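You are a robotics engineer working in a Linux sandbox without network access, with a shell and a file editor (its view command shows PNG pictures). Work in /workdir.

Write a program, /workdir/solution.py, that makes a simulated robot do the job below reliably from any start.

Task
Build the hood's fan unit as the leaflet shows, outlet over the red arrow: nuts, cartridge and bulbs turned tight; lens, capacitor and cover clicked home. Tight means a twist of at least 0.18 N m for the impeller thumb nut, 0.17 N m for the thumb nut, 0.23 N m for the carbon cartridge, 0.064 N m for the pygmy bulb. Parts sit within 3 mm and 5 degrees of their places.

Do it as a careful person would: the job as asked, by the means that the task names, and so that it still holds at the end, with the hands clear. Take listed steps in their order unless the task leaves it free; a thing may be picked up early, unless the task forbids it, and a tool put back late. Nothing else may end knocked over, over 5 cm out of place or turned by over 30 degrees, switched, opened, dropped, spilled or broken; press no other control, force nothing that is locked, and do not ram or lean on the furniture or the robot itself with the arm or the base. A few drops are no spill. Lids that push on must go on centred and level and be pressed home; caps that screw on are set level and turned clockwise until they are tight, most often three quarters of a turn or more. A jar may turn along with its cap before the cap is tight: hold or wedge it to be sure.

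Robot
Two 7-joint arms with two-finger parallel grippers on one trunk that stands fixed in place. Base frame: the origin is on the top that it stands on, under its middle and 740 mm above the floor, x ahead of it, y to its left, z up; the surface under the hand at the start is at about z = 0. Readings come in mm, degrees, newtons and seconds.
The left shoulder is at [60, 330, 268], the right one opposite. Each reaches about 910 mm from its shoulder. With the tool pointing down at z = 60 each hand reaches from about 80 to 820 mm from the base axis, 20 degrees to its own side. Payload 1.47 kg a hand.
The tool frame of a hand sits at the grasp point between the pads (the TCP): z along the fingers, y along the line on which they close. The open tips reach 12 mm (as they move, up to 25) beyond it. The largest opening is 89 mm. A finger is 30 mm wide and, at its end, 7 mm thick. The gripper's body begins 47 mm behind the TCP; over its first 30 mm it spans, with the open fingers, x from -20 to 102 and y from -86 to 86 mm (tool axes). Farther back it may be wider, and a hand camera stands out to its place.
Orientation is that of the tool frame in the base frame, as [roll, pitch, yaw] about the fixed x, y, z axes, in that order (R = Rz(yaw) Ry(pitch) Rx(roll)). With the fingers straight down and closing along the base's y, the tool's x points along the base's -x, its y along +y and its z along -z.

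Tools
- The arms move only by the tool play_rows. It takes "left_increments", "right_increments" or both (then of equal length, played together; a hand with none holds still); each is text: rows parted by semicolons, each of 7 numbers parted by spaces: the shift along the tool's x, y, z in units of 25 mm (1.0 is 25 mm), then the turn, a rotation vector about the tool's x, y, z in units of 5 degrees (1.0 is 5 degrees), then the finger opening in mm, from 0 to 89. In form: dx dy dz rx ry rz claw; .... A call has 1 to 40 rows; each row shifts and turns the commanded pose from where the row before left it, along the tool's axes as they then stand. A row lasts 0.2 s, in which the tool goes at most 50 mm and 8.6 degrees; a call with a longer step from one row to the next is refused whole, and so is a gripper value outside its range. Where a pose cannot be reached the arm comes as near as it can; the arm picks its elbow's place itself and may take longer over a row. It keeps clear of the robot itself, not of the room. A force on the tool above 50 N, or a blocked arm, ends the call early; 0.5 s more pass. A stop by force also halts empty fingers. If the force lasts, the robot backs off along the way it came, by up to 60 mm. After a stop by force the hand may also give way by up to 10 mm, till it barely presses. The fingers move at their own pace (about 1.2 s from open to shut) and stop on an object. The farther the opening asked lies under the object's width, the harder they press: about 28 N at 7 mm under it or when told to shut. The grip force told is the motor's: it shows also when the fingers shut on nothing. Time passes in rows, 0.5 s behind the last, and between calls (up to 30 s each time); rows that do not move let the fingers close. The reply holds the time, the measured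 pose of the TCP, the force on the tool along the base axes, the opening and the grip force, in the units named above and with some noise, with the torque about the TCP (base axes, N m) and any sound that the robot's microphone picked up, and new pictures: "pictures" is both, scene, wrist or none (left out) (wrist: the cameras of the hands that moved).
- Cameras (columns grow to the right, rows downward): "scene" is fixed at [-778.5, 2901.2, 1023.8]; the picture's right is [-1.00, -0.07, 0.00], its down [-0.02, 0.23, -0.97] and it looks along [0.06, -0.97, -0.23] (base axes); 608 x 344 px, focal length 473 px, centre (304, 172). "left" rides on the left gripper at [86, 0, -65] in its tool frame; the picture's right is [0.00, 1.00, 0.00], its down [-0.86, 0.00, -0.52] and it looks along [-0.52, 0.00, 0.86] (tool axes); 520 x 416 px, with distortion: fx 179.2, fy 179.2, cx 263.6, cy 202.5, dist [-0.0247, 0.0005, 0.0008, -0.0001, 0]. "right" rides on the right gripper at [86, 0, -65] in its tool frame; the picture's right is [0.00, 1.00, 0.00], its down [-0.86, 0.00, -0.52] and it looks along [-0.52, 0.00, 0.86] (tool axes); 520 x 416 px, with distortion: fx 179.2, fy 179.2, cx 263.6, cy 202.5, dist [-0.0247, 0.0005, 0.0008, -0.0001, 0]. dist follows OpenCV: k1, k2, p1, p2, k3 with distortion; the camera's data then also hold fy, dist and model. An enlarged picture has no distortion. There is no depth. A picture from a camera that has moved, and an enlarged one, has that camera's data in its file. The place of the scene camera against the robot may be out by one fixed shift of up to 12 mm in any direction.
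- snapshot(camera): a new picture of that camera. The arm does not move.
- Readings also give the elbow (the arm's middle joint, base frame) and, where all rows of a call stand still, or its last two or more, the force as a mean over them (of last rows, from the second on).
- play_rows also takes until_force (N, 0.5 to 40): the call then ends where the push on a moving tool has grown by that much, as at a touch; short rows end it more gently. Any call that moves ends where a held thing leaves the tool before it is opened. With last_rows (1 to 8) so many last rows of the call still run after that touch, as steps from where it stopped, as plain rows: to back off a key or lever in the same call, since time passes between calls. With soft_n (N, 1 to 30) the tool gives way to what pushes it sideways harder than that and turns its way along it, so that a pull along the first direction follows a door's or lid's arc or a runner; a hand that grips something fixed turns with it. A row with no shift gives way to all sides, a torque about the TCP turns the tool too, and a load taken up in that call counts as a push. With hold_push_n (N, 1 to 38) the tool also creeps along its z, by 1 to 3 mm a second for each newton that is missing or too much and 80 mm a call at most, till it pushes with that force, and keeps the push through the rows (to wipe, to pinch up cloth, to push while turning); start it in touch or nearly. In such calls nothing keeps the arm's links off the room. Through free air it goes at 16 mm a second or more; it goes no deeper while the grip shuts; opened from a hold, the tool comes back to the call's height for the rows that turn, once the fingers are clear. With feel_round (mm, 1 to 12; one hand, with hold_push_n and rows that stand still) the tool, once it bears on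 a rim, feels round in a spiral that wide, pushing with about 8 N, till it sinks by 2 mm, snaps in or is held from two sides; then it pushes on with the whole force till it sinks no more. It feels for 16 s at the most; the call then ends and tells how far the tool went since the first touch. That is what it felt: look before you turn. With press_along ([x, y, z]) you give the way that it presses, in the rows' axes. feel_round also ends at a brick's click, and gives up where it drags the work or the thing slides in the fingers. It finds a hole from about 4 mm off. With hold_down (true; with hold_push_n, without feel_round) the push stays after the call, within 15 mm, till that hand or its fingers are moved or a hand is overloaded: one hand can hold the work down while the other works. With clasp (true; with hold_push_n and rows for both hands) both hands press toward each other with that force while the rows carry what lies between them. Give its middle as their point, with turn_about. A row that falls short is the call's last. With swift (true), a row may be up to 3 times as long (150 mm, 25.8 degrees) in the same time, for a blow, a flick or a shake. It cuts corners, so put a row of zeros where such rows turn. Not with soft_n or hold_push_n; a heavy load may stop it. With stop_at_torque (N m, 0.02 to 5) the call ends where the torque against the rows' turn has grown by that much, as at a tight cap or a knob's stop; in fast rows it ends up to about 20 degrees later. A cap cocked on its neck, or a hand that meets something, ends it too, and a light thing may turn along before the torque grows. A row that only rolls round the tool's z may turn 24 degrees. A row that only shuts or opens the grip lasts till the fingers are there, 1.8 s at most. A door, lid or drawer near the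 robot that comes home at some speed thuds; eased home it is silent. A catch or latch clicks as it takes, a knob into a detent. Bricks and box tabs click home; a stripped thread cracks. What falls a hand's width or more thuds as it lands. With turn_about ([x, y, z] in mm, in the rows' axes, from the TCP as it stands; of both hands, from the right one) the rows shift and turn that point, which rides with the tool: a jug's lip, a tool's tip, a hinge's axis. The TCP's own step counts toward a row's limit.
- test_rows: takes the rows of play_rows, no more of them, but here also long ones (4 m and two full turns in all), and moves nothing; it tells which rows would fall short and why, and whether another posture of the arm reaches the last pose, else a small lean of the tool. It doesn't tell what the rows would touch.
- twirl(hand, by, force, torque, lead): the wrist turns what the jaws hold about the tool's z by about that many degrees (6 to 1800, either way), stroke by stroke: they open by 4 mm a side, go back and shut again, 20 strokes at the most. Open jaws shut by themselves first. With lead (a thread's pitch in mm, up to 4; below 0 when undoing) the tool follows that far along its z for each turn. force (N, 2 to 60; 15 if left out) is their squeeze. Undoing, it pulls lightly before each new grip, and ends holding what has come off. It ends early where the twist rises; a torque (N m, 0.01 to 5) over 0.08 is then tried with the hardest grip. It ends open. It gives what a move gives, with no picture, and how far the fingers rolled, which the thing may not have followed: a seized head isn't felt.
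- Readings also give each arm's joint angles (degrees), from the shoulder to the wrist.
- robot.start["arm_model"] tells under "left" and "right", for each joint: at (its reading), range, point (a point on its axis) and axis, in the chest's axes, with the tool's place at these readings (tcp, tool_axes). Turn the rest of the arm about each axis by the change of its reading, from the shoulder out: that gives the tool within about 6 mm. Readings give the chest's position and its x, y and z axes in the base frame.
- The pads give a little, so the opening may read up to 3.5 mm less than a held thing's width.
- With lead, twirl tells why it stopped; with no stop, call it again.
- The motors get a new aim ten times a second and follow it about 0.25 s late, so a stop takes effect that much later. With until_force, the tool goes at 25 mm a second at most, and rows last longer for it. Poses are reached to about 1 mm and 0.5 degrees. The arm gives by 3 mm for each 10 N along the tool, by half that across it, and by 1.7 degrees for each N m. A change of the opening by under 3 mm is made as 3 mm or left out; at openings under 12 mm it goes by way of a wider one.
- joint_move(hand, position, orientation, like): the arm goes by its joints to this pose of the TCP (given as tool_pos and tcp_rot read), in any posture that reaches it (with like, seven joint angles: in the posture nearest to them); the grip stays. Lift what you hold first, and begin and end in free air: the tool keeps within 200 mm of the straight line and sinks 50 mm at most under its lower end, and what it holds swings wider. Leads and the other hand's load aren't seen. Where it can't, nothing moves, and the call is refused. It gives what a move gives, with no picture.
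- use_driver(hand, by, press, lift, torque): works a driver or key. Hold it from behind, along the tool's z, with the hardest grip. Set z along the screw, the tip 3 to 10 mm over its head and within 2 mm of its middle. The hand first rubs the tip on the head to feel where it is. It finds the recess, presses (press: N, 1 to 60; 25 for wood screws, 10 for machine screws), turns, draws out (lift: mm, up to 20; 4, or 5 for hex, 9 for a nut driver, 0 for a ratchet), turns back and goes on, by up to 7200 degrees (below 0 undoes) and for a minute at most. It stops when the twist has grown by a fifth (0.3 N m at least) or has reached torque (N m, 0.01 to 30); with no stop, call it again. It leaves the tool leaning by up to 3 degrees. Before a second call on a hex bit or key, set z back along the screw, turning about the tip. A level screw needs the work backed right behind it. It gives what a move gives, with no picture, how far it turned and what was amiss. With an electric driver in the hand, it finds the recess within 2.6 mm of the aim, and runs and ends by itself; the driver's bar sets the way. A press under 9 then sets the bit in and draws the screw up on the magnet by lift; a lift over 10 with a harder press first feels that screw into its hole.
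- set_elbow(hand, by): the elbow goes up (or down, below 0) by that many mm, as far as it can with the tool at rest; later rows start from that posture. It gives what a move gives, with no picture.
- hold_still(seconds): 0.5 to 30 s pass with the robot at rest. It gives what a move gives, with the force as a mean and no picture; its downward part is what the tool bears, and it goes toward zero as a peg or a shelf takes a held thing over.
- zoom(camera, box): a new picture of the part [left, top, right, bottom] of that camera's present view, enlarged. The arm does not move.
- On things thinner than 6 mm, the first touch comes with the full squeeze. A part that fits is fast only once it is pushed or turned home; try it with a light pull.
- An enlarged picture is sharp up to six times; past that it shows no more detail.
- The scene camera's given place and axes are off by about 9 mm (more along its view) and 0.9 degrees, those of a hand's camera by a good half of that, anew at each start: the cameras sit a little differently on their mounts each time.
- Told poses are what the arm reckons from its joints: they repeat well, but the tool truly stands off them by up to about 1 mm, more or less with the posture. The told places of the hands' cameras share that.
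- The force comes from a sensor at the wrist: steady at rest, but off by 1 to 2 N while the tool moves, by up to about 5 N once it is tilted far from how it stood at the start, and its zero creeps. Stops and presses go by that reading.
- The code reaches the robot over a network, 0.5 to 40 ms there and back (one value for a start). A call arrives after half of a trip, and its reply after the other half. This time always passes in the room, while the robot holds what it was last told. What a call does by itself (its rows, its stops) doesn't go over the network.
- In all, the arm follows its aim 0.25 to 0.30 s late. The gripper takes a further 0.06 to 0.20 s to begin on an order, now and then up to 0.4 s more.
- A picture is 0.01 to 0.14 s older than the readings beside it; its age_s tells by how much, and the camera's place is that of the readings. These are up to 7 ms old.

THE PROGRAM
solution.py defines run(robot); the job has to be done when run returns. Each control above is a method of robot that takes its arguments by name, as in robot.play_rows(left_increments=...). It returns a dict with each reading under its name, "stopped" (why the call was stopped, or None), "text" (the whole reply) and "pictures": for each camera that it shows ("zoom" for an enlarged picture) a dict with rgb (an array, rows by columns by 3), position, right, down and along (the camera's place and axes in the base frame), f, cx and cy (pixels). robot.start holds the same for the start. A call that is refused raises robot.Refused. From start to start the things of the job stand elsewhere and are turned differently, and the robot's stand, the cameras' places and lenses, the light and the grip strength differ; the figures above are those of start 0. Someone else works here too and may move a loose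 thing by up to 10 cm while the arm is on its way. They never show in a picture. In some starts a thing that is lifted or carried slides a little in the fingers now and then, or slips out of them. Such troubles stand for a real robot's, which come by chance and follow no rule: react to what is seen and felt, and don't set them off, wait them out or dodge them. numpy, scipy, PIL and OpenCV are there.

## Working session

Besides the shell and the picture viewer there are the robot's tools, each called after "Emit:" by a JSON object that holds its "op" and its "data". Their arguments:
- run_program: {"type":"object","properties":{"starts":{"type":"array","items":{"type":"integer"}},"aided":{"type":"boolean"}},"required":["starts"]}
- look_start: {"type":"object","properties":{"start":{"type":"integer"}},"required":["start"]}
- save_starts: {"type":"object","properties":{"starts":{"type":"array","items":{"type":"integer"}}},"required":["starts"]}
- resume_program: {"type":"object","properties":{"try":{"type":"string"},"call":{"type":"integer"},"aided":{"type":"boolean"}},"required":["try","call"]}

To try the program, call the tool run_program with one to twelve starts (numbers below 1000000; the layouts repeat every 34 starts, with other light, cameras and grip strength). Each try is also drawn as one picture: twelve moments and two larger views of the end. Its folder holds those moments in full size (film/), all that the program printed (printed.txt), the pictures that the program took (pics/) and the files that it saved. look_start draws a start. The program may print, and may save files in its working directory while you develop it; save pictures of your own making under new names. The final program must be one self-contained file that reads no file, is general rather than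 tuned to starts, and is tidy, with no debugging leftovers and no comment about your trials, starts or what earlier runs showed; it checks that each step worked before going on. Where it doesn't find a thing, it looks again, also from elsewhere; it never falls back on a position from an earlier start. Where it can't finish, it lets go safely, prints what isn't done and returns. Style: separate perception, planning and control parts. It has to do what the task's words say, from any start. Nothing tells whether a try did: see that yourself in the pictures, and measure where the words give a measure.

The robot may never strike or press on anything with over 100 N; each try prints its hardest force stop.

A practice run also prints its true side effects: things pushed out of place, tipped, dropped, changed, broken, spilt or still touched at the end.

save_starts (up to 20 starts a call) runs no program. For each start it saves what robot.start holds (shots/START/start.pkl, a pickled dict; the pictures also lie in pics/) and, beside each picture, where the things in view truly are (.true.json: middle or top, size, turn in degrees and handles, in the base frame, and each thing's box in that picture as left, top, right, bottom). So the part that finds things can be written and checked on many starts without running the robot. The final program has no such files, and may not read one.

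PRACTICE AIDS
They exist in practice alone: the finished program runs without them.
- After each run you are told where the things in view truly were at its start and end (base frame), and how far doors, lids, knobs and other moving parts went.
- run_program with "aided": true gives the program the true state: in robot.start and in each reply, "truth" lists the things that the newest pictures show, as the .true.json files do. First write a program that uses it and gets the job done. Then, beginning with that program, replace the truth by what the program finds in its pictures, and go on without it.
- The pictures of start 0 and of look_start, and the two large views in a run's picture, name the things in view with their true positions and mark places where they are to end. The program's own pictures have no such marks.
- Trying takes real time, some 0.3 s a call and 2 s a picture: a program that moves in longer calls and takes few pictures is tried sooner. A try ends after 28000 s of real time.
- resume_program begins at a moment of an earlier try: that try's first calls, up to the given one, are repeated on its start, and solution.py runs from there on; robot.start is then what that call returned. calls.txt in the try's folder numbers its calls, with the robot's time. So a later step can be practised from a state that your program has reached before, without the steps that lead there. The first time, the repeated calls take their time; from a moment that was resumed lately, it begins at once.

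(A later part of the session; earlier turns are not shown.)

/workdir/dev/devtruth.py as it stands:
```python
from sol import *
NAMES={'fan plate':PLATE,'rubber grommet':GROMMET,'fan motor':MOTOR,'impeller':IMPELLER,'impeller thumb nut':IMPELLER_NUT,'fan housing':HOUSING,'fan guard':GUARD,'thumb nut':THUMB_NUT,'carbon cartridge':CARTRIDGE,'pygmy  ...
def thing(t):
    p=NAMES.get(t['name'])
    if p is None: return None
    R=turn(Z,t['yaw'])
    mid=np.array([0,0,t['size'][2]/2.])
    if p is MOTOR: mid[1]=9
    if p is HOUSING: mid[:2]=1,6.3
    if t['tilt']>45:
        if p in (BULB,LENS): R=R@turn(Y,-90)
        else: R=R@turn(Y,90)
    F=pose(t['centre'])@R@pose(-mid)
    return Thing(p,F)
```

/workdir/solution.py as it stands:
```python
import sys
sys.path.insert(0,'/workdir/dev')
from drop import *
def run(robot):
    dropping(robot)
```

```bash
cd /workdir; cat dev/build.py; cat dev/devsolution.py; cat dev/dbg.py; ls dev runs | head -120
```

```text
import glob,sys
s=''.join(open(f).read() for f in sorted(glob.glob('/workdir/src/?_*.py')))
open('/workdir/dev/sol.py','w').write(s)
if 'final' in sys.argv: open('/workdir/solution.py','w').write(s)
import sys
sys.path.insert(0,'/workdir/dev')
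from dbg import *
def run(robot):
    full(robot)
import os
os.environ['OMP_NUM_THREADS']='1'
import sol, pickle, time, resource, traceback
from devtruth import *
np.set_printoptions(precision=2,suppress=True,linewidth=200)
N=[0]; CALLS=[0]; CLOCK=[0]; T0=time.time()
def log(*a):
    print('[%d %.0f]'%(CALLS[0],CLOCK[0]),*[round(float(x),3) if isinstance(x,(float,np.floating)) else x for x in a],flush=True)
sol.log=log
_fit=sol.fit_edges
def draw(p,things,others,motion):
    im=(255*(p.rgb[...,::-1]/255.)**0.7).astype(np.uint8).copy()
    pts,_=sol.visible_edges(p,[Thing(t.part,motion@t.frame) for t in things],others)
    for u,v in p.project(pts)[0]: im[int(v+.5),int(u+.5)]=(0,255,0)
    return im[::-1,::-1]
def fit(pictures,things,pivot,freedom,spreads=FINE,others=(),**k):
    f=_fit(pictures,things,pivot,freedom,spreads,others,**k)
    if SAVE[0] and len(pictures)<=2 and spreads is not SEARCH:
        for p in pictures:
            N[0]+=1; cv2.imwrite('f_c%04d_%03d_%s.jpg'%(CALLS[0],N[0],things[0].part.name.replace(' ','')),draw(p,things,others,f.motion),[1,88])
    return f
SAVE=[True]
sol.fit_edges=fit
_call=sol.Link.call
def call(self,tool,**k):
    CALLS[0]+=1
    try: r=_call(self,tool,**k)
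    except sol.Trouble as e:
        CALLS[0]-=1; log("REFUSED",str(e)[:200]); raise
    CLOCK[0]=r.get('clock',CLOCK[0])
    if r.get('truth'): self.truth=r['truth']
    h=[x for x in r['text'].split('\n') if 'heard' in x]
    if h: log('HEARD',h)
    s=r.get('stopped')
    if s and 'as much as was asked' not in s and 'torque' not in s and 'twist' not in s: log('STOPPED',s)
    return r
sol.Link.call=call
def extra(r): return [x for x in r['text'].split('\n') if not x.startswith(('left_','right_','chest','clock','truth'))]
def _ids():
    d={'P'+k:v for k,v in vars(sol).items() if isinstance(v,sol.Part)}; d['ROUND']=sol.ROUND
    d.update({'S'+s.name:s for s in sol.STEPS})
    for k,p in list(d.items()):
        if isinstance(p,sol.Part): d.update({k+'g%d'%i:g for i,g in enumerate(p.grasps+p.last_resorts)})
    return d
def link(job): return job.pilot.link
def save(job):
    L=link(job); ids={id(v):k for k,v in _ids().items()}; ids[id(L.robot)]='robot'
    class P(pickle.Pickler):
        def persistent_id(self,o): return ids.get(id(o))
    r=L.readings; L.readings={k:v for k,v in r.items() if k!='pictures'}
    P(open('state_%d.pkl'%CALLS[0],'wb')).dump(job); L.readings=r
def restore(robot,run,call):
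    import glob
    ids=_ids(); ids['robot']=robot
    class U(pickle.Unpickler):
        def persistent_load(self,k): return ids[k]
    CALLS[0]=call
    return U(open('/workdir/runs/%s/state_%d.pkl'%(run,call),'rb')).load()
def show(arm,tag,r=None):
    log(tag,'t',arm.link.readings['clock'],arm.tool[:3,3],'yaw',heading(arm.tool[:2,0]),'F',arm.reading('ft_force'),'T',arm.link.readings[arm.hand+'_ft_torque'],'w',arm.width,arm.reading('grasp_force'),'j7',arm.joints[6],*(extra(r) if r else []))
def snap(arm,points,border,name):
    p=arm.look_at(points,border); cv2.imwrite('s_c%d_%s.jpg'%(CALLS[0],name),(255*(p.rgb[::-1,::-1,::-1]/255.)**0.7).astype(np.uint8)); return p
_jfit=sol.Job.fit
UNTIL=[None]
class Enough(Exception): pass
def jfit(self,seat):
    if seat in self.world.mounted: return
    if seat.name==UNTIL[0]: raise Enough()
    save(self); log('#### SAVED before',seat.name,'real %.0f cpu %.0f mem %d'%(time.time()-T0,time.process_time(),resource.getrusage(0).ru_maxrss/1024))
    return _jfit(self,seat)
sol.Job.fit=jfit
def full(robot,until=None):
    UNTIL[0]=until
    try: sol.run(robot)
    except Enough: pass
    except Exception: print(traceback.format_exc())
    log('END real %.0f cpu %.0f mem %d'%(time.time()-T0,time.process_time(),resource.getrusage(0).ru_maxrss/1024))
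def resume(robot,run,call,until=None):
    UNTIL[0]=until
    job=restore(robot,run,call); job.pilot.take_stock=lambda:None
    _s=save
    try:
        sol.Pilot.take_stock=lambda self:None; sol.Job.make_room=lambda self:None; del job.pilot.take_stock
        job.run()
    except Enough: pass
    except Exception: print(traceback.format_exc())
    log('END real %.0f cpu %.0f mem %d'%(time.time()-T0,time.process_time(),resource.getrusage(0).ru_maxrss/1024))
dev:
__pycache__
build.py
cal0.pkl
cams.py
data.py
dbg.py
devsolution.py
devtruth.py
drop.py
ed.py
lib0.py
m2.py
m3.py
m_cal.py
m_parts.py
m_plate.py
met.py
mont.py
off.py
pr.sh
sh.py
slides.py
sol.py
t_a.py
t_b.py
t_chart.py
t_col.py
t_cov.py
t_cr.py
t_det.py
t_kin.py
t_over.py
t_plan.py
t_probe.py
t_sum.py
t_x.py
tab.py
tab.txt
truth.py
undef.py

runs:
002_start1
004_start0
005_start0
006_start0
006_start1
007_start0
008_start0
009_start16
010_start16
011_start16
012_start16
013_start16
014_start16
015_start16
016_start16
017_start16
018_start16
019_start16
020_start16
021_start16
022_start16
023_start16
024_start16
025_start34
025_start35
025_start36
025_start37
025_start38
025_start39
025_start40
025_start41
025_start42
025_start43
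025_start44
025_start45
026_start46
026_start47
026_start48
026_start49
026_start50
026_start51
026_start52
026_start53
026_start54
026_start55
026_start56
027_start57
027_start58
027_start59
027_start60
027_start61
027_start62
027_start63
027_start64
027_start65
027_start66
027_start67
028_start2
028_start3
028_start5
028_start7
029_start7
030_start8
031_start100
031_start68
031_start69
031_start71
031_start73
031_start75
031_start78
031_start91
032_start100
033_start75
034_start102
034_start113
034_start119
034_start125
```

```bash
cd /workdir; cat src/h_job.py
```

```text
# =============================================================================
# Control: getting about and looking round
# =============================================================================

def log(*a):
    pass


PASSING_HEIGHT = 105.0   # of an empty hand, over the table
CARRYING_HEIGHT = 45.0   # of a part, so that it hasn't far to fall


class Pilot:
    """Moves one arm at a time, with the other parked."""

    def __init__(self, robot):
        self.link = Link(robot)
        self.arms = {hand: Arm(self.link, hand) for hand in HANDS}
        self.planner = Planner({hand: arm.kinematics for hand, arm in self.arms.items()})
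        self.world = World(self.planner.fixtures)
        self.parked = set()
        for arm in self.arms.values():
            arm.blinds = self.planner.fixtures

    def carrying_height(self, thing, start, end):
        """How high to carry a thing: low, but above the loose parts near its way."""
        track = cKDTree(np.linspace(start[:2, 3], end[:2, 3], 20))
        near = [other for other in self.world.loose if other.part.grasps and other is not thing
                and track.query(other.middle[:2])[0] < other.part.shape.reach + thing.part.shape.reach + 110]
        return max([CARRYING_HEIGHT, *(other.surface()[:, 2].max() + 10 for other in near)])

    def glide(self, arm, tool, load=None, onward=()):
        """Go by rows, if the present posture gets there and on through the poses `onward`. Returns whether it did."""
        body, height = hand_outline(round(arm.grip))[1], PASSING_HEIGHT
        if load:
            body = np.r_[body, apply(load.held, thinned(load.thing.part.shape.surface, 10))]
            height = self.carrying_height(load.thing, arm.aim, tool)
        path = self.planner.route(arm.hand, arm.aim, arm.joints, tool, body, height, self.world.room(load and load.thing))
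        if path is None or not arm.reaches(*path, *onward):
            log("no glide", path is None)
            return False
        arm.go(*path, step=35 if load else 45)
        return True

    def rise(self, arm, load=None):
        above = self.planner.clear_above(arm.hand, arm.aim)
        if np.linalg.norm(above[:3, 3] - arm.aim[:3, 3]) > 20 and not self.glide(arm, above, load):
            arm.move(shift(z=above[2, 3] - arm.aim[2, 3]) @ arm.aim, above)

    def swing(self, arm, tool, like=None):
        """Go by the joints from one high pose to another."""
        side = SIDE[arm.hand]
        if not (arm.jump(tool, like) or any(arm.jump(shift(x, side * y, 340) @ downward(side * 45)) and arm.jump(tool, like)
                                            for x, y in ((330, 560), (400, 200)))):
            raise Trouble(f"the {arm.hand} arm found no way")

    def travel(self, arm, tool, load=None, onward=()):
        """Take the hand to a pose from which it can go `onward`: directly, or else over everything."""
        if not self.glide(arm, tool, load, onward):
            self.rise(arm, load)
            self.swing(arm, self.planner.clear_above(arm.hand, tool), arm.kinematics.postures([tool, *onward])[0][-1])
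            if not self.glide(arm, tool, load, onward):
                raise Trouble(f"the {arm.hand} arm found no way down")

    def park(self, arm):
        if arm.hand not in self.parked:
            self.rise(arm)
            self.swing(arm, parking(arm.hand))
            self.parked.add(arm.hand)

    def use(self, hand):
        """The arm of this hand, with the other out of its way."""
        for other in self.arms.values():
            if other.hand != hand:
                self.park(other)
        self.parked.discard(hand)
        return self.arms[hand]

    def survey(self, x, stops):
        """Pictures of the whole table."""
        pictures = []
        for hand, ys in stops.items():
            arm = self.use(hand)
            arm.grip = FULL_OPENING
            self.rise(arm)
            self.swing(arm, viewpoint(hand, x, ys[0]))
            for y in ys:
                arm.go(viewpoint(hand, x, y))
                pictures += arm.tiles()
            arm.eye.learn_wood([picture for picture in pictures if picture.eye is arm.eye])
        return pictures

    def calibrate(self, hand):
        """Find how a camera sits on its mount, from views of the plate."""
        arm, plate = self.use(hand), self.world.plate
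        sweep = self.planner.calibration_sweep(hand, plate, self.world.room())
        if sweep is None:
            raise Trouble(f"the {hand} hand can't get over the plate")
        views = [sweep.tool @ turn(Z, roll) for roll in np.linspace(max(sweep.first, -120), min(sweep.last, 120), 4)]
        self.travel(arm, shift(z=110) @ views[0])
        pictures = [arm.look_at(plate.surface())]
        for view in views:
            arm.go(view)
            pictures += arm.tiles()
        fit = fit_edges(pictures, [plate], plate.frame, [7, 7, 0.5, 0.1, 0.1, 2], (10, 10, 8, 8, *COARSE),
                        mount_freedom=np.array([5, 5, 5, 0.6, 0.6, 0.6]))
        log("mount", hand, sweep.first, sweep.last, arm.eye.mount[:3, 3], rotation_vector(arm.eye.mount), fit.support)
        plate.frame = fit.motion @ plate.frame
        return fit.support > 0.5

    def take_stock(self):
        """Find the plate, calibrate the cameras on it, and find everything else."""
        pictures = []
        for x, stops in SURVEYS:
            pictures += self.survey(x, stops)
            if self.world.plate is None:
                self.world.find_plate(pictures)
                if self.world.plate and not all(self.calibrate(hand) for hand in HANDS):
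                    self.world.plate = None
            if self.world.plate:
                self.world.review(pictures)
                if not any(part.grasps for part in self.world.missing()):
                    return
        if self.world.plate is None:
            raise Trouble("the plate wasn't found")

    def views(self, target, offsets, count):
        """Take a hand to the easiest few of the places at which its camera has these offsets from `target`."""
        for _, hand, tool in self.planner.lookouts(target, target + np.array(offsets), self.world.room())[:count]:
            arm = self.use(hand)
            arm.grip = FULL_OPENING
            self.travel(arm, tool)
            yield arm

    def check_plate(self):
        offsets = [(*polar(130, angle), 400) for angle in range(0, 360, 60)]
        pictures = [picture for arm in self.views(self.world.plate.frame[:3, 3], offsets, 2) for picture in arm.tiles()]
        if pictures:
            self.world.follow_plate(pictures)

    def look_round(self, place, part, fallen):
        """Look afresh at the table round a place, and at all of it if that leaves the part missing."""
        offsets = [(*polar(110, angle), 370) for angle in range(0, 360, 72)]
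        pictures = [picture for arm in self.views(place * [1, 1, 0], offsets, 3) for picture in arm.tiles()]
        if fallen:
            self.world.find_fallen(pictures, place, part)
        self.world.review(pictures, place)
        for x, stops in SURVEYS:
            if part in self.world.missing():
                self.world.review(self.survey(x, stops))

    def find_top(self, thing):
        """Look at the ends of a thing, and turn its pose over if its top is at the other one."""
        axis, evidence = thing.frame[:3, 2], 0.0
        angles = range(0, 360, 60) if abs(axis[2]) > 0.9 else heading(axis) + np.array([0, 180, 25, 205, -25, 155])
        for arm in self.views(thing.middle, [(*polar(175, angle), 230) for angle in angles], 3):
            picture = arm.look_at(thing.surface(), 20)
            if self.world.confirm([picture], thing, 4, COARSE) is False:
                raise Trouble(f"the {thing.part.name} isn't where it was")
            evidence += uprightness(picture, thing, self.world.things(thing))
            log("ends", thing.part.name, end_hues(picture, thing, self.world.things(thing)), evidence)
            if abs(evidence) > 0.7:
                break
        if evidence < 0:
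            thing.frame = thing.frame @ shift(z=thing.part.shape.high[2]) @ turn(X, 180)


# =============================================================================
# Control: the job
# =============================================================================

LOOK_HEIGHT = 85.0    # over a grasp
SEATED = 2.7          # how far above its seat a part may seem to be
PATIENCE = 8          # troubles in one step


@dataclass
class Load:
    """A part in a hand."""
    arm: Arm
    thing: Thing
    hold: Hold          # how and where it was taken
    held: np.ndarray    # the part in the tool frame

    def follow(self):
        self.thing.frame = self.arm.tool @ self.held

    def tool_for(self, frame):
        return frame @ inverse(self.held)

    def check(self):
        if not self.arm.holding():
            raise Trouble(f"the {self.thing.part.name} slipped out")


class Handler:
    """Takes parts up, carries them and puts them where they belong."""

    def __init__(self, pilot):
        self.pilot, self.world, self.planner = pilot, pilot.world, pilot.planner
        self.arm, self.load = None, None
        self.target = None   # the pose at which the hand has its present task

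    def reach(self, hand, tool, opening, height):
        """Take an empty hand to a height over a pose."""
        self.arm, self.target = self.pilot.use(hand), tool
        self.arm.grip = opening
        self.pilot.travel(self.arm, shift(z=height) @ tool, onward=[tool])

    def pick(self, thing, hold):
        grasp, part, thing.frame = hold.grasp, thing.part, hold.frame
        self.reach(hold.hand, hold.tool, grasp.opening, LOOK_HEIGHT)
        tips = apply(hold.tool, [0, 0, finger_reach(grasp.width)])[2]
        arm, hover = self.arm, min(thing.surface()[:, 2].max() - tips + 12, 55)
        for doubt, spreads in ((5, COARSE), (2, (3, 2, 1.5, *FINE))):
            if self.world.confirm([arm.look_at(thing.surface(), 2 * doubt + 6)], thing, doubt, spreads) is False:
                self.target = None
                raise Trouble(f"the {part.name} isn't where it was")
            tool = thing.frame @ grasp.frame
            if self.world.room(thing).hand_gap(tool, grasp.opening) < -0.5:
                raise Trouble(f"there is no room round the {part.name}")
            if math.dist((shift(z=hover) @ tool)[:3, 3], arm.tool[:3, 3]) > 1.2:
                arm.settle(shift(z=hover) @ tool)
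        arm.lower(tool[2, 3], 6, step=5)
        if arm.tool[2, 3] - tool[2, 3] > 3.5:
            raise Trouble(f"the fingers were stopped above the {part.name}")
        arm.set_grip(grasp.width - part.squeeze)
        log("gripped", arm.tool[:3, 3] - tool[:3, 3], arm.width, grasp.width, arm.reading("grasp_force"), arm.reading("ft_force"))
        if not arm.holding() or abs(arm.width - grasp.width) > 3.5:
            arm.set_grip(grasp.opening)
            raise Trouble(f"the fingers missed the {part.name}")
        self.world.confirm([arm.look_at(thing.surface(), 9)], thing, 1.5, (2, 1.5, *FINE))
        hold.frame = thing.frame
        self.load = Load(arm, thing, hold, inverse(arm.tool) @ thing.frame)
        stopped = arm.move(shift(z=30) @ arm.aim, step=5, until_force=11)["stopped"]
        self.load.check()
        if stopped:
            arm.go(shift(z=tool[2, 3] - arm.aim[2, 3]) @ arm.aim, step=5)
            self.let_go()
            raise Trouble(f"the {part.name} doesn't come up")

    def carry(self, frame, height):
        """Take the part in the hand to a height over a pose. Returns a picture from which its hold is measured anew."""
        load, arm, thing = self.load, self.arm, self.load.thing
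        self.target = load.tool_for(frame)
        self.pilot.travel(arm, shift(z=height) @ self.target, load, [self.target])
        load.check()
        load.follow()
        picture = arm.look_at(thing.surface(), 14)
        for freedom, spreads in (([0.7, 0.3, 1.5, 0.7, 2.5, 0.7], (3, 2.5, 2, 1.5, *FINE)),
                                 ([4, 0.4, 6, 1, 10, 1], (10, 8, *COARSE))):
            fit = fit_edges([picture], [thing], arm.tool, freedom, spreads, self.world.things(thing))
            change = inverse(arm.tool) @ fit.motion @ arm.tool
            log("in hand", change[:3, 3], rotation_vector(change), fit.support, fit.points)
            if fit.support > 0.5:
                thing.frame = fit.motion @ thing.frame
                break
        load.held = inverse(arm.tool) @ thing.frame
        return picture

    def let_go(self):
        self.arm.set_grip(self.load.hold.grasp.opening)
        self.load = None
        self.withdraw()

    def withdraw(self):
        """Raise the hand, after drawing it a little away from an arm's base if that is in its way."""
        aim = self.arm.aim
        away = unit(aim[:2, 3] - self.planner.nearest_base(aim[:2, 3]))
        paths = [(shift(*(gap * away)) @ aim, shift(*(gap * away), 60) @ aim) for gap in (0, 3, 12, 30)]
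        self.arm.move(*next((path for path in paths if self.arm.reaches(*path)), paths[0]), step=20)

    def set_down(self, frame):
        self.carry(frame, 40)
        tool = self.load.tool_for(frame)
        self.arm.settle(shift(z=9) @ tool)
        self.arm.lower(tool[2, 3] - 5, 3, step=2)
        log("set down", self.arm.tool[2, 3] - tool[2, 3])
        if self.arm.tool[2, 3] - tool[2, 3] > 6:
            raise Trouble(f"something lies where the {self.load.thing.part.name} was to be set down")
        self.load.thing.frame = frame
        self.let_go()

    def slide_plate(self, hold, slide):
        self.reach(hold.hand, hold.tool, hold.grasp.opening, LOOK_HEIGHT)
        arm, plate = self.arm, self.world.plate
        arm.settle(hold.tool)
        arm.set_grip(hold.grasp.width - PLATE.squeeze)
        for _ in range(2):   # the arm gives under the drag, so it falls short at first
            lag = (slide @ hold.tool - arm.tool)[:2, 3]
            arm.move(shift(*lag, 2) @ arm.aim, step=4, until_force=38, still=2)
            log("slid", (arm.tool - hold.tool)[:3, 3], slide[:2, 3], arm.reading("ft_force"), arm.width)
        arm.move(arm.tool, step=4)
        plate.frame = shift(*(arm.tool - hold.tool)[:2, 3]) @ plate.frame
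        arm.set_grip(hold.grasp.opening)
        self.withdraw()

    def insert(self, seat, frame):
        """Put the part in the hand on its seat, spun like `frame`."""
        load, arm, plate = self.load, self.arm, self.world.plate
        spun = inverse(plate.frame) @ frame
        for width in (3, 5, 7):
            close = self.carry(plate.frame @ spun, seat.entry + 12)
            fit = fit_edges([close, arm.look_at(plate.surface(), 0)], self.world.assembly(), plate.frame,
                            [2, 2, 1, 0, 0, 0.8], (3, 2, 1.5, *FINE), [load.thing])
            log("plate", apply(fit.motion, frame[:3, 3]) - frame[:3, 3], rotation_vector(fit.motion), fit.support, fit.points)
            if fit.support < 0.4:
                raise Trouble("the plate isn't where it was")
            plate.frame = fit.motion @ plate.frame
            tool = load.tool_for(plate.frame @ spun)
            arm.settle(shift(z=seat.entry + 4) @ tool)
            for force, feeling_above in ((3, np.inf), (8, seat.entry - 3.5), (8, 0)):
                if arm.tool[2, 3] - tool[2, 3] > feeling_above:
                    arm.feel_round(width)
                arm.lower(tool[2, 3] - 3, force)
                log("pushed", force, arm.tool[:3, 3] - tool[:3, 3], arm.reading("ft_force"))
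                load.check()
                if arm.tool[2, 3] - tool[2, 3] < seat.gap:
                    load.follow()
                    return
            arm.go(shift(z=seat.entry + 12 + tool[2, 3] - arm.aim[2, 3]) @ arm.aim, step=8)
        raise Trouble(f"the {seat.part.name} doesn't go in")

    def press(self, thing, seat):
        """Press on a part with the fingertips, and again harder if it should have clicked and hasn't."""
        top = thing.part.shape.high[2]
        holds = self.planner.holds(pressing(top), ROUND, self.world.plate.frame @ seat.frame, self.world.room(thing))
        if not holds:
            raise Trouble(f"there is no room to press on the {thing.part.name}")
        hold = min(holds.values(), key=lambda hold: hold.cost + HANDOVER_COST * (hold.hand != self.arm.hand))
        self.reach(hold.hand, hold.tool, hold.grasp.opening, seat.gap + 22)
        self.arm.set_grip(hold.grasp.opening)
        self.arm.settle(shift(z=seat.gap + 10) @ hold.tool)
        for force in (seat.push, 1.3 * seat.push):
            reply = self.arm.lower(hold.tool[2, 3] - 3 - force / 2.2, force, step=2)
            log("pressed", force, self.arm.tool[:3, 3] - hold.tool[:3, 3], self.arm.reading("ft_force"), bool(reply["stopped"]))
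            if self.arm.link.clicked or not seat.clicks:
                break
        self.arm.move(shift(z=25) @ self.arm.aim, step=12)
        self.arm.grip = FULL_OPENING / 2
        self.withdraw()

    def make_safe(self):
        """After a trouble: put down what is held, or forget what has been lost, and draw the hand back."""
        load = self.load
        if load and self.arm.holding():
            self.withdraw()
            self.set_down(self.planner.resting_place(load.thing.part, load.hold, self.world.room(load.thing)))
        elif self.target is not None:
            if load:
                load.follow()
                self.world.loose.remove(load.thing)
                self.load = None
            self.withdraw()
        self.target = None


class Turning:
    """Turns the part in the hand down its thread, stroke by stroke."""

    def __init__(self, handler, seat, thing):
        self.handler, self.thread, self.thing = handler, seat.thread, thing
        self.grasp, self.goal = seat.part.grasps[0], handler.world.plate.frame @ seat.frame
        self.thing.frame = pose(self.thing.frame[:3, 3]) @ turn(Z, heading(self.thing.frame[:2, 0]))
        sweeps = [handler.planner.sweep(hand, self.goal @ self.grasp.frame, self.grasp.width + SLACK,
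                                        handler.world.room(self.thing), 40) for hand in HANDS]
        if not any(sweeps):
            raise Trouble(f"there is no room to turn the {seat.part.name}")
        self.sweep = min(filter(None, sweeps), key=lambda sweep: sweep.cost + HANDOVER_COST * (sweep.hand != self.arm.hand))
        self.zeros = []   # the twist that the wrist reads with nothing to turn
        log("sweep", self.sweep.hand, self.sweep.first, self.sweep.last, self.sweep.cost)

    @property
    def arm(self):
        return self.handler.arm

    @property
    def roll(self):
        return self.sweep.roll(self.arm.aim)

    def measure(self):
        """See how far the part has gone down."""
        thing = self.thing
        fit = fit_edges([self.arm.look_at(thing.surface(), 12)], [thing], thing.frame, [0.4, 0.4, 3, 0, 0, 0],
                        (3, 2, 1.5, *FINE), self.handler.world.things(thing))
        log("measured", fit.support, fit.points)
        if fit.support > 0.33:
            thing.frame = fit.motion @ thing.frame

    def next_grip(self):
        """The pose from which the longest stroke can be made."""
        sweep, symmetry = self.sweep, self.thing.part.symmetry
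        ahead = (sweep.roll(self.thing.frame @ self.grasp.frame) - sweep.first) % (360 / len(symmetry))
        tool = pose(self.thing.frame[:3, 3] - self.goal[:3, 3]) @ sweep.tool
        return tool @ turn(Z, sweep.first + (0 if symmetry is ROUND else ahead))

    def grip(self):
        self.zeros.append(self.arm.twist())
        self.arm.set_grip(self.grasp.width - self.thing.part.squeeze)
        if not self.arm.holding():
            raise Trouble(f"the {self.thing.part.name} isn't on its thread")

    def take_hold(self):
        """Keep the present hold if it serves for turning; else take the part anew, from straight above."""
        handler, sweep = self.handler, self.sweep
        if handler.load:
            if sweep.hand == self.arm.hand and self.arm.aim[2, 2] < -0.99 and sweep.first <= self.roll <= sweep.last:
                handler.load = None
                self.zeros.append(self.arm.twist())
                return
            handler.let_go()
        handler.reach(sweep.hand, self.next_grip(), self.grasp.opening, 45)
        self.measure()
        self.arm.settle(shift(z=35) @ self.next_grip())
        self.arm.lower(self.next_grip()[2, 3], 6, step=5)
        self.grip()

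    def wind_back(self):
        self.arm.set_grip(self.grasp.width + SLACK)
        if self.thing.part.symmetry is not ROUND:
            self.arm.go(shift(z=25) @ self.arm.aim)
        self.measure()
        self.arm.roll(self.sweep.roll(self.next_grip()) - self.roll)
        self.arm.go(self.next_grip(), step=5, until_force=7)
        self.grip()
        log("stroke", self.thing.frame[:3, 3] - self.goal[:3, 3], self.arm.width, self.zeros[-1])

    def is_tight(self, twists):
        """Whether these twists, one for each small step, show the thread's end: by their peak or by slipping fingers."""
        over = np.array(twists) - self.thread.twist
        return bool(over[-1] > 0.16 or min(over[-2:]) > 0.06 or len(over) > 15 and np.median(over[-12:]) > 0.01)

    def tighten(self):
        """Returns whether the part got tight."""
        thread, twists, snug = self.thread, [0.0], False
        self.take_hold()
        try:
            for _ in range(90):
                if self.sweep.last - self.roll < 8:
                    self.wind_back()
                start = self.roll
                if snug:
                    self.arm.roll(thread.step, still=2)
                    twists.append(self.arm.twist() - np.median(self.zeros))
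                    snug = len(twists) < 4 or max(twists[-3:]) > 0.035 + 0.1 * thread.twist
                else:
                    reply = self.arm.roll(self.sweep.last - start, thread.pitch, thread.pace, stop_at_torque=thread.snug)
                    snug, twists = bool(reply["stopped"]), [0.0]
                log("turned", self.sweep.roll(self.arm.tool) - start, snug, twists[-1], self.arm.reading("ft_force"))
                self.thing.frame = self.thing.frame @ turn(Z, start - self.roll)
                if self.is_tight(twists):
                    return True
            return False
        finally:
            self.arm.set_grip(self.grasp.width + SLACK)
            self.handler.withdraw()


class Step:
    """One step of the leaflet."""

    def __init__(self, handler, seat):
        self.handler, self.seat = handler, seat
        self.pilot, self.world, self.planner = handler.pilot, handler.world, handler.planner
        self.thing = None        # the part that is being worked on
        self.oriented = []       # things whose ends have been told apart
        self.at_plate = False    # whether a hand has worked at the plate since that was last checked
        self.entered = False     # whether the part is on its guide
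        self.tries = 0           # to make it fast, since it was put there
        self.fast = False
        self.troubles = 0

    @property
    def goal(self):
        return self.world.plate.frame @ self.seat.frame

    @property
    def height(self):
        return self.thing.frame[2, 3] - self.goal[2, 3]

    def choose(self):
        """The nearest part that can be taken, with its next pick and place."""
        part = self.seat.part
        things = [thing for thing in self.world.loose if thing.part is part]
        for self.thing in sorted(things, key=lambda thing: math.dist(thing.middle, self.goal[:3, 3])):
            if part.ends_alike and self.thing not in self.oriented:
                self.pilot.find_top(self.thing)
                self.oriented.append(self.thing)
            plan = self.planner.transfer(self.thing, self.goal, self.seat.entry + 15, self.world.room(self.thing))
            if plan:
                return plan
        raise Trouble(f"there is no way to take the {part.name}" if things else f"the {part.name} wasn't found")

    def bring(self):
        """Take a part one move on toward its seat."""
        taking, placing, final = self.choose()
        log("==", self.seat.name, taking.hand, (self.seat.part.grasps + self.seat.part.last_resorts).index(taking.grasp), taking.cost, placing.cost, final)
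        self.handler.pick(self.thing, taking)
        self.entered, self.fast, self.tries = False, False, 0
        if final:
            self.at_plate, self.pilot.link.clicked = True, False
            self.handler.insert(self.seat, placing.frame)
            self.entered = True
        else:
            self.handler.set_down(placing.frame)

    def fasten(self):
        """Turn or press the part home, as far as it needs that."""
        seat, link = self.seat, self.pilot.link
        self.at_plate, self.tries = True, self.tries + 1
        if seat.thread:
            self.fast = Turning(self.handler, seat, self.thing).tighten()
            return
        if self.handler.load:
            self.handler.let_go()
        if seat.push and (self.tries > 1 or (not link.clicked if seat.clicks else self.height > 1.8)):
            self.handler.press(self.thing, seat)
        self.fast = link.clicked or not seat.clicks

    def is_home(self, arms):
        """Whether the part is fast, and these arms' cameras see it on its seat."""
        body = self.seat.part.shape.surface
        guide = np.r_[apply(self.goal, body), apply(self.goal, body) + min(self.seat.entry, 25) * Z]
        pictures = [arm.look_at(guide, 10) for arm in arms]
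        seen = pictures and self.world.find_on_guide(pictures, self.thing, self.seat)
        log("fitted", self.seat.name, self.fast, seen, self.thing.frame[:3, 3] - self.goal[:3, 3])
        return bool(seen and self.fast and self.height < SEATED * (1 if self.tries < 2 else 1.7)), seen

    def advance(self):
        """Do what comes next. Returns whether the step is done."""
        most_tries = 2 if self.seat.thread or self.seat.push else 1
        if not self.entered or self.tries >= most_tries or self.height > self.seat.gap + 1:
            self.bring()
        if not self.entered:
            return False
        self.fasten()
        if not self.is_home([self.handler.arm])[0]:
            raise Trouble(f"the {self.seat.part.name} isn't home")
        return True

    def recover(self):
        """Find out afresh how things stand. Returns whether the step is done after all."""
        self.entered &= not (self.handler.load and self.handler.arm.holding())
        self.handler.make_safe()
        if self.at_plate:
            self.pilot.check_plate()
            self.at_plate = False
        if self.entered and self.thing in self.world.loose:
            offsets = [(*polar(100, angle), 200) for angle in range(0, 360, 45)]
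            home, seen = self.is_home(self.pilot.views(apply(self.goal, self.seat.part.shape.middle), offsets, 2))
            if seen:
                return home
            self.world.loose.remove(self.thing)
        self.entered = False
        if self.troubles > 2 and self.thing in self.world.loose:
            self.world.loose.remove(self.thing)
        fallen = self.thing is not None and self.thing not in self.world.loose
        self.pilot.look_round((self.thing or self.world.plate).middle, self.seat.part, fallen)
        return False

    def run(self):
        unsure = False
        for _ in range(4 * PATIENCE):
            try:
                done, unsure = self.recover() if unsure else self.advance(), False
            except Trouble as trouble:
                print(f"{self.seat.name}: {trouble}")
                done, unsure, self.troubles = False, True, self.troubles + 1
                if self.handler.target is not None:
                    self.planner.setbacks.append((self.handler.arm.hand, self.handler.target))
            if not unsure:
                self.handler.target = None
            if done:
                self.world.mount(self.thing, self.seat)
                return
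            if self.troubles == PATIENCE:
                break
        raise Trouble(f"the {self.seat.name} couldn't be fitted")


class Job:
    def __init__(self, robot):
        self.pilot = Pilot(robot)
        self.handler = Handler(self.pilot)
        self.world, self.planner = self.pilot.world, self.pilot.planner

    def make_room(self):
        """Draw the plate a little way off if it stands too near an arm's base to be worked on."""
        plate = self.world.plate
        plan = self.planner.is_cramped(plate.frame) and self.planner.plate_shift(plate, self.world.room(plate))
        if plan:
            try:
                self.handler.slide_plate(*plan)
            except Trouble as trouble:
                print(f"While making room: {trouble}")
                self.handler.make_safe()
            self.pilot.check_plate()

    def fit(self, seat):
        Step(self.handler, seat).run()

    def finish(self):
        """Leave the hands empty and clear of the work."""
        parking_moves = [partial(self.pilot.park, arm) for arm in self.pilot.arms.values()]
        for move in [self.handler.make_safe] * 2 + parking_moves:
            try:
                move()
            except Trouble as trouble:
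                print(f"While clearing away: {trouble}")

    def run(self):
        try:
            self.pilot.take_stock()
            self.make_room()
            for seat in STEPS:
                self.fit(seat)
        except Trouble as trouble:
            print(f"Giving up: {trouble}")
        self.finish()
        undone = [seat.name for seat in STEPS if seat not in self.world.mounted]
        print("Not done: " + ", ".join(undone) if undone else "The fan unit is built.")


def run(robot):
    Job(robot).run()
```

```bash
cd /workdir; cat src/b_parts.py
```

```text
# =============================================================================
# Models: the hand, the parts, and where the leaflet puts them
# =============================================================================

FULL_OPENING = 89.0
FINGER_HALF_WIDTH = 15.0
CAMERA = pose((86, 0, -65), np.array([[0, 1, 0], [-0.856, 0, -0.517], [-0.517, 0, 0.856]]).T)


def finger_reach(opening):
    """How far the fingertips stand beyond the TCP."""
    return np.sqrt(55.0 ** 2 - (opening / 2 - 9) ** 2) - 29.5


@lru_cache(maxsize=None)
def hand_shape(opening):
    """The gripper and its camera in the tool frame."""
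    def slab(half_width, profile):
        return Hull([(x, y, z) for x in (-half_width, half_width) for y, z in profile])

    def box(x, y, z):
        return Hull(list(itertools.product(x, y, z)))

    pad, tip = opening / 2, finger_reach(opening)
    knuckle, rise = 56 + 0.35 * opening, -36 - 0.36 * max(opening, 15)
    finger = [(pad, tip), (pad + 7, tip), (pad + 15, tip - 18), (pad + 15, tip - 43), (pad, tip - 43)]
    linkage = [(pad + 2, tip - 41), (pad + 16, tip - 41), (knuckle, rise), (knuckle, rise - 14), (52, -88), (10, -52)]
    solids = [slab(half_width, [(side * y, z) for y, z in profile])
              for side in (-1, 1) for half_width, profile in ((FINGER_HALF_WIDTH, finger), (13, linkage))]
    solids.append(Hull([(a * x, b * 52, z) for a in (-1, 1) for b in (-1, 1) for x, z in ((23, -47), (38, -157))]))
    solids.append(Hull([(*polar(46, a), z) for a in range(0, 360, 45) for z in (-157, -215)]))
    solids.append(box((-57, -25), (-18, 18), (-122, -82)))
    camera = [box((74, 111), (-14, 14), (-99, -61)), box((30, 100), (-8, 8), (-132, -94))]
    return Shape(solids + camera), Shape(solids)


@dataclass(eq=False)
class Grasp:
    frame: np.ndarray   # the tool in the part's frame
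    width: float        # of the part between the pads
    opening: float      # of the fingers on the way there
    cost: float = 0.0


def pinch(frame, width, low, pitch=0.0, x=0.0, play=16.0, cost=0.0):
    """Two grasps, with the camera either way, that close along the y axis of `frame`.

    The hand comes down that frame's z axis, leaning by `pitch` toward its x axis. The fingertips
    end with their middle at `x` and their lowest corner at the height `low`.
    """
    tips = shift(x, 0, low + FINGER_HALF_WIDTH * abs(np.sin(np.radians(pitch))))
    tool = frame @ tips @ turn(Y, pitch) @ shift(z=finger_reach(width)) @ turn(Y, 180)
    return [Grasp(tool @ turn(Z, flip), width, min(width + play, FULL_OPENING), cost) for flip in (0, 180)]


def squat_grasps(width, low):
    """Grasps on an upright round part: from straight above or, at a cost, leaning."""
    return [grasp for pitch, x in ((0, 0), (15, -6), (30, -7), (45, -8))
            for grasp in pinch(pose(), width, low, pitch, x, cost=pitch / 5)]


def righting_grasps(width, low, pitches, cost):
    """Grasps on a round part that serve both where it stands and where it lies."""
    return [grasp for pitch in pitches for grasp in pinch(
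        pose(), width, low, pitch, FINGER_HALF_WIDTH * np.cos(np.radians(pitch)) - width / 2 + 2, play=20, cost=cost)]


def slender_grasps(width, low):
    return pinch(pose(), width, low + 7) + righting_grasps(width, low, (30, 45, 60, 90), 1.0)


def cramped_grasps(width, low, places, cost=0.0):
    """Grasps with hardly any play on a lying round part, at these places (height on its axis, pitch)."""
    return [grasp for z, pitch in places
            for grasp in pinch(shift(z=z) @ turn(Y, 90), width, low, pitch, play=6.5, cost=cost + abs(pitch) / 15)]


def pressing(top):
    """The fingertips, a little apart, on the middle of a part's top."""
    leaning = [grasp for pitch, x in ((15, -13), (30, -12), (45, -10), (60, -7))
               for grasp in pinch(pose(), 11, top, pitch, x, play=0, cost=3 + pitch / 6)]
    return pinch(pose(), 11, top, play=0)[:1] + leaning


def spins(count):
    return [turn(Z, 360 * i / count) for i in range(count)]


@dataclass(eq=False)
class Part:
    name: str
    shape: Shape
    colours: dict = field(default_factory=dict)                # its main colour, and the solids that show others
    symmetry: list = field(default_factory=lambda: spins(1))   # poses that leave the part as it is
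    grasps: list = field(default_factory=list)
    rests: list = field(default_factory=lambda: [pose()])      # how it can stand or lie on the table
    last_resorts: list = field(default_factory=list)           # grasps for where there is no room for the others
    squeeze: float = 9.0                                       # how far under its width the fingers aim
    ends_alike: bool = False                                   # whether its outline leaves open which end is up

    @cached_property
    def spills(self):
        """How it may lie after a fall: at rest, leaning on something, on its side or on its head."""
        tilts = [turn(Y, angle) @ pose(-self.shape.middle) for angle in (25, 50, 90, 180)]
        return self.rests + [shift(z=-apply(tilt, self.shape.surface)[:, 2].min()) @ tilt for tilt in tilts]


@dataclass(eq=False)
class Thing:
    """A part at a place in the base frame."""
    part: Part
    frame: np.ndarray

    @property
    def middle(self):
        return apply(self.frame, self.part.shape.middle)

    def surface(self):
        return apply(self.frame, self.part.shape.surface)

    def hides(self, points, eye, margin):
        back = inverse(self.frame)
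        return self.part.shape.hides(apply(back, points), apply(back, eye), margin)


def lying(radius, length):
    return shift(-length / 2, 0, radius) @ turn(Y, 90)


ROUND = spins(24)
PLATE_TOP = 12.0
FAN = np.array([-45.0, 28.0])
STUDS = [FAN + polar(36, angle) for angle in (90, 210, 330)]
RODS = [FAN + (side * 89, 0) for side in (-1, 1)]
LAMP, TERMINAL, CLIP = np.array([112.0, 28.0]), np.array([-90.0, -90.0]), np.array([30.0, -90.0])
SOCKETS = [LAMP + (0, side * 35) for side in (-1, 1)]
ARROW = [(-117, 102.5, PLATE_TOP), (-87, 102.5, PLATE_TOP), (-102, 121, PLATE_TOP)]

PLATE = Part("plate", Shape(
    [Block((300, 250), 4, PLATE_TOP, rims="t"), Block((41, 121), PLATE_TOP, 20, LAMP, rims="tv"),
     Block((45, 29), PLATE_TOP, 23.3, TERMINAL, rims="tv"), Round(16.7, PLATE_TOP, 26, CLIP, bore=13),
     Hull([*ARROW, *(ARROW - 6 * Z)]),
     *[Round(3, PLATE_TOP, 32, at, rims="b") for at in STUDS],
     *[Round(2.9, PLATE_TOP, 120, at, rims="b") for at in RODS],
     *[Round(12.4, 20, 40, at, bore=7.5) for at in SOCKETS]],
    [*[circle(*(TERMINAL + (x, y)), 24.5, 2.85) for x in (-13, 0, 13) for y in (-7, 7)],
     *outline(ARROW)]),
    {"pale": None, "dark": 3, "red": 4},
    grasps=[grasp for y in (-40, 40) for grasp in pinch(shift(*(LAMP + (0, y))) @ turn(Z, 90), 41, 13.5)])

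GROMMET = Part("grommet", Shape([Round(8.9, 0, 9, bore=3.5)]), {"orange": None}, ROUND, squat_grasps(17.8, 1.8),
               squeeze=7.5)

MOTOR = Part("motor", Shape(
    [Round(26.1, 0, 36.6, rims="b"), Round(9, 36.6, 39.4), Round(3, 39.4, 60, rims="b"),
     *[Round(8.75, 0, 2.8, polar(36, angle), bore=3.58, rims="tT") for angle in (90, 210, 330)]],
    [circle(0, 0, 8.4, 26.2), circle(0, 0, 28.6, 26.2)]),
    {"pale": None}, spins(3),
    [grasp for angle in range(0, 60, 15) for pitch in (0, -17, 17, -32, 32)
     for grasp in pinch(turn(Z, angle), 52.2, 13.5, pitch, cost=abs(pitch) / 8)])

IMPELLER = Part("impeller", Shape(
    [Round(55, 33.5, 36, bore=43.8), Round(54, 0, 3.5, rims="b"), Round(53, 3.5, 33.5, bore=45, rims=""),
     Round(10.55, 3.5, 8.35, bore=3.5)]),
    {"grey": None}, ROUND,
    [grasp for pitch in (0, -17, 17, -32, 32)
     for grasp in pinch(shift(y=48.2), 13.6, 12, pitch, play=14, cost=abs(pitch) / 8)])

IMPELLER_NUT = Part("impeller nut", Shape([Round(7.8, 0, 16.2, rims="b"), Round(12.7, 16.2, 27.1)]),
                    {"red": None}, ROUND, squat_grasps(25.2, 13) + righting_grasps(25.2, 6, (45, 60), 14.0))

VOLUTE = Scroll((-180, 122), (80.9, 66.85), 4, 90)
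HOUSING = Part("housing", Shape(
    [VOLUTE, Block((4, 89.5), 0, 90, (-78.9, 44.75), rims="tb"), Block((4, 38.5), 0, 90, (-34.2, 70.25)),
     Block((48.7, 28.1), 87, 90, (-56.55, 75.45), rims="t"),
     *[Round(8.65, 0, 90, (side * 89, 0), bore=3.6) for side in (-1, 1)]]),
    {"dark": None},
    grasps=[grasp for pitch in (0, -20, 20) for wall, low, cost in (
        (shift(-78.9, 38) @ turn(Z, 90), 62, 0), (turn(Z, -237) @ shift(y=VOLUTE.radius(-150) - 2.7), 73, 4),
        (turn(Z, -197) @ shift(y=VOLUTE.radius(-110) - 2.7), 75, 4))
        for grasp in pinch(wall, 4.5, low, pitch, play=11, cost=cost + abs(pitch) / 8)])

GUARD = Part("guard", Shape(
    [Round(81.8, 0, 4.1, rims="t"), Round(11.9, 0, 21, rims="t"),
     *[Round(10.9, 0, 4.1, (side * 89, 0), bore=4.05, rims="tT") for side in (-1, 1)]], [circle(0, 0, 4.1, 51.8)]),
    {"dark": None}, spins(2),
    [grasp for angle in range(0, 180, 15) for pitch, x in ((0, 0), (-25, 7), (25, -7))
     for grasp in pinch(turn(Z, angle), 23.8, 6.5, pitch, x, cost=abs(pitch) / 6)[:1]])

THUMB_NUT = Part("thumb nut", Shape([Round(12.5, 5.3, 16.8, bore=3.2), Round(7.5, 0, 5.3, rims="")]),
                 {"yellow": None}, ROUND, squat_grasps(25, 2.8) + righting_grasps(25, 1.2, (50, 65), 14.0))

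CARTRIDGE = Part("cartridge", Shape(
    [Round(60.1, 0, 22.1), Block((55.7, 12.1), 22.1, 39.5, rims="tv")], [circle(0, 0, 22.1, 55.7)]),
    {"dark": None, "blue": 1}, spins(2),
    [pinch(pose(), 12.1, 24.5, pitch, cost=abs(pitch) / 4)[0] for pitch in (0, -20, 20)])


BULB = Part("bulb", Shape(
    [Round(6.8, 4, 21.7, rims=""), Round(3, 0, 4, top=6.8, rims=""), Round(7.5, 21.7, 29.6, top=13, rims="b"),
     Round(13, 29.6, 47, rims=""), Round(13, 47, 54.2, top=10.3, rims="t"), Round(10.3, 54.2, 57, top=3, rims="")]),
    {"pale": None}, ROUND, slender_grasps(26, 23), [lying(13, 57)],
    cramped_grasps(26, -5.5, [(39, 0), (30, -20), (48, 20), (30, -40), (48, 40), (55, 0)])
    + cramped_grasps(13.6, -3.8, [(5, 0), (-3, 0), (5, -20), (-5, -20), (-3, -40), (18, 40)], cost=2.0)
    + pinch(shift(z=28.5) @ turn(Y, 90) @ turn(Z, 90), 57, -5.5, play=9, cost=4.0))

NESTS = [shift(x, 0, 4) for x in (-28, 28)]   # where bulbs stand in their holder
HOLDER = Part("bulb holder", Shape([Block((100, 40), 0, 20)], [circle(nest[0, 3], 0, 20, 7.85) for nest in NESTS]),
              {"beige": None}, spins(2))

CAPACITOR = Part("capacitor", Shape([Round(12.4, 0, 51)]), {"blue": None}, ROUND, slender_grasps(24.8, 20),
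                 [pose(), lying(12.4, 51)],
                 cramped_grasps(24.8, -5.5, [(z, pitch) for z in (15, 36) for pitch in (0, -20, 20, -40, 40)]), ends_alike=True)

COVER = Part("cover", Shape([Block((53.9, 37.9), 0, 21.9)]), {"yellow": None}, spins(2),
             [grasp for angle, width in ((0, 37.9), (90, 53.9)) for pitch, x in ((0, 0), (15, 0), (30, 0), (45, 3), (60, 0))
              for grasp in pinch(turn(Z, angle), width, 3, pitch, x, play=16 - pitch / 10, cost=pitch / 15)])


def lens_grasps():
    """Across its width from the closed side, or across its height by a corner."""
    grasps = [grasp for x in (0, 20, 40) for grasp in pinch(turn(Z, 90), 50, 48, 0, x, cost=x / 15)]
    flanks = [shift(z=38) @ turn(Y, side * 90) @ turn(Z, 90) for side in (-1, 1)]
    for flank in flanks:
        grasps += pinch(flank, 76, 0, cost=1.0)
    for pitch in (30, 45, 60):
        grasps += pinch(turn(Z, 90), 50, 39, pitch, 44, cost=3.0)
        for flank in flanks:
            grasps += pinch(flank, 76, -6, pitch, 47, cost=1.0)
    return grasps


LENS = Part("lens", Shape([Block((50, 130), 0, 76)], clear=True), {"pale": None}, spins(2), lens_grasps(),
            [pose(), shift(-38, 0, 25) @ turn(Y, 90), shift(0, 38, 65) @ turn(X, 90)], ends_alike=True)

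BOARD = [(-210, -96, 3), (210, -96, 3), (210, 70, 265), (-210, 70, 265)]
LEAFLET = Part("leaflet", Shape([Hull([*BOARD, *(BOARD + 10 * Y)])], outline(BOARD)), {"pale": None})
BURNER = Part("burner crown", Shape([Round(30, 0, 14)]), {"yellow": None}, ROUND)   # not to be taken for the cover


@dataclass(frozen=True)
class Thread:
    twist: float   # N m that make it tight
    pitch: float
    pace: float    # degrees a row while it runs free
    snug: float    # N m at which it no longer does
    step: float    # degrees at a time from there on


@dataclass(eq=False)
class Seat:
    """Where a part belongs on the plate."""
    name: str
    part: Part
    frame: np.ndarray      # in the plate's frame
    entry: float           # how far above it the part first meets its guide
    gap: float = 2.6       # how far above it the part may be let go, to sink or be turned or pressed home
    thread: Thread = None
    push: float = 0.0      # the force that presses it home
    clicks: bool = False


NUT = partial(Thread, pitch=1.0, pace=23.5, snug=0.11, step=5.0)
SNAP = {"gap": 5.0, "push": 30.0, "clicks": True}

STEPS = [
    *[Seat(f"grommet {i + 1}", GROMMET, shift(*at, PLATE_TOP), 20, 9.0, push=8.0) for i, at in enumerate(STUDS)],
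    Seat("motor", MOTOR, shift(*FAN, 21), 11),
    Seat("impeller", IMPELLER, shift(*FAN, 60.3), 21, 9.0),
    Seat("impeller nut", IMPELLER_NUT, shift(*FAN, 68.6), 13, 7.8, NUT(0.18)),
    Seat("housing", HOUSING, shift(*FAN, PLATE_TOP), 108),
    Seat("guard", GUARD, shift(*FAN, 102), 18),
    *[Seat(f"thumb nut {i + 1}", THUMB_NUT, shift(*at, 106), 14, 7.8, NUT(0.17)) for i, at in enumerate(RODS)],
    Seat("cartridge", CARTRIDGE, shift(*FAN, 106.8), 17.2, 4.5, Thread(0.23, 3.0, 4.0, 0.13, 1.5)),
    *[Seat(f"bulb {i + 1}", BULB, shift(*at, 22.5), 17.5, 7.8, Thread(0.064, 2.8, 8.0, 0.07, 3.0))
      for i, at in enumerate(SOCKETS)],
    Seat("cover", COVER, shift(*TERMINAL, PLATE_TOP), 13, **SNAP),
    Seat("capacitor", CAPACITOR, shift(*CLIP, PLATE_TOP), 14, **SNAP),
    Seat("lens", LENS, shift(*LAMP, PLATE_TOP), 66, **SNAP),
]

# What stands on the table at the start. Each group is sought in what those before it leave unexplained.
STOCK = [{LEAFLET: 1, HOUSING: 1, GUARD: 1, CARTRIDGE: 1, IMPELLER: 1},
         {MOTOR: 1, LENS: 1, HOLDER: 1, BURNER: 1, COVER: 1, CAPACITOR: 1},
         {BULB: 2, IMPELLER_NUT: 1, THUMB_NUT: 2, GROMMET: 3}]
```

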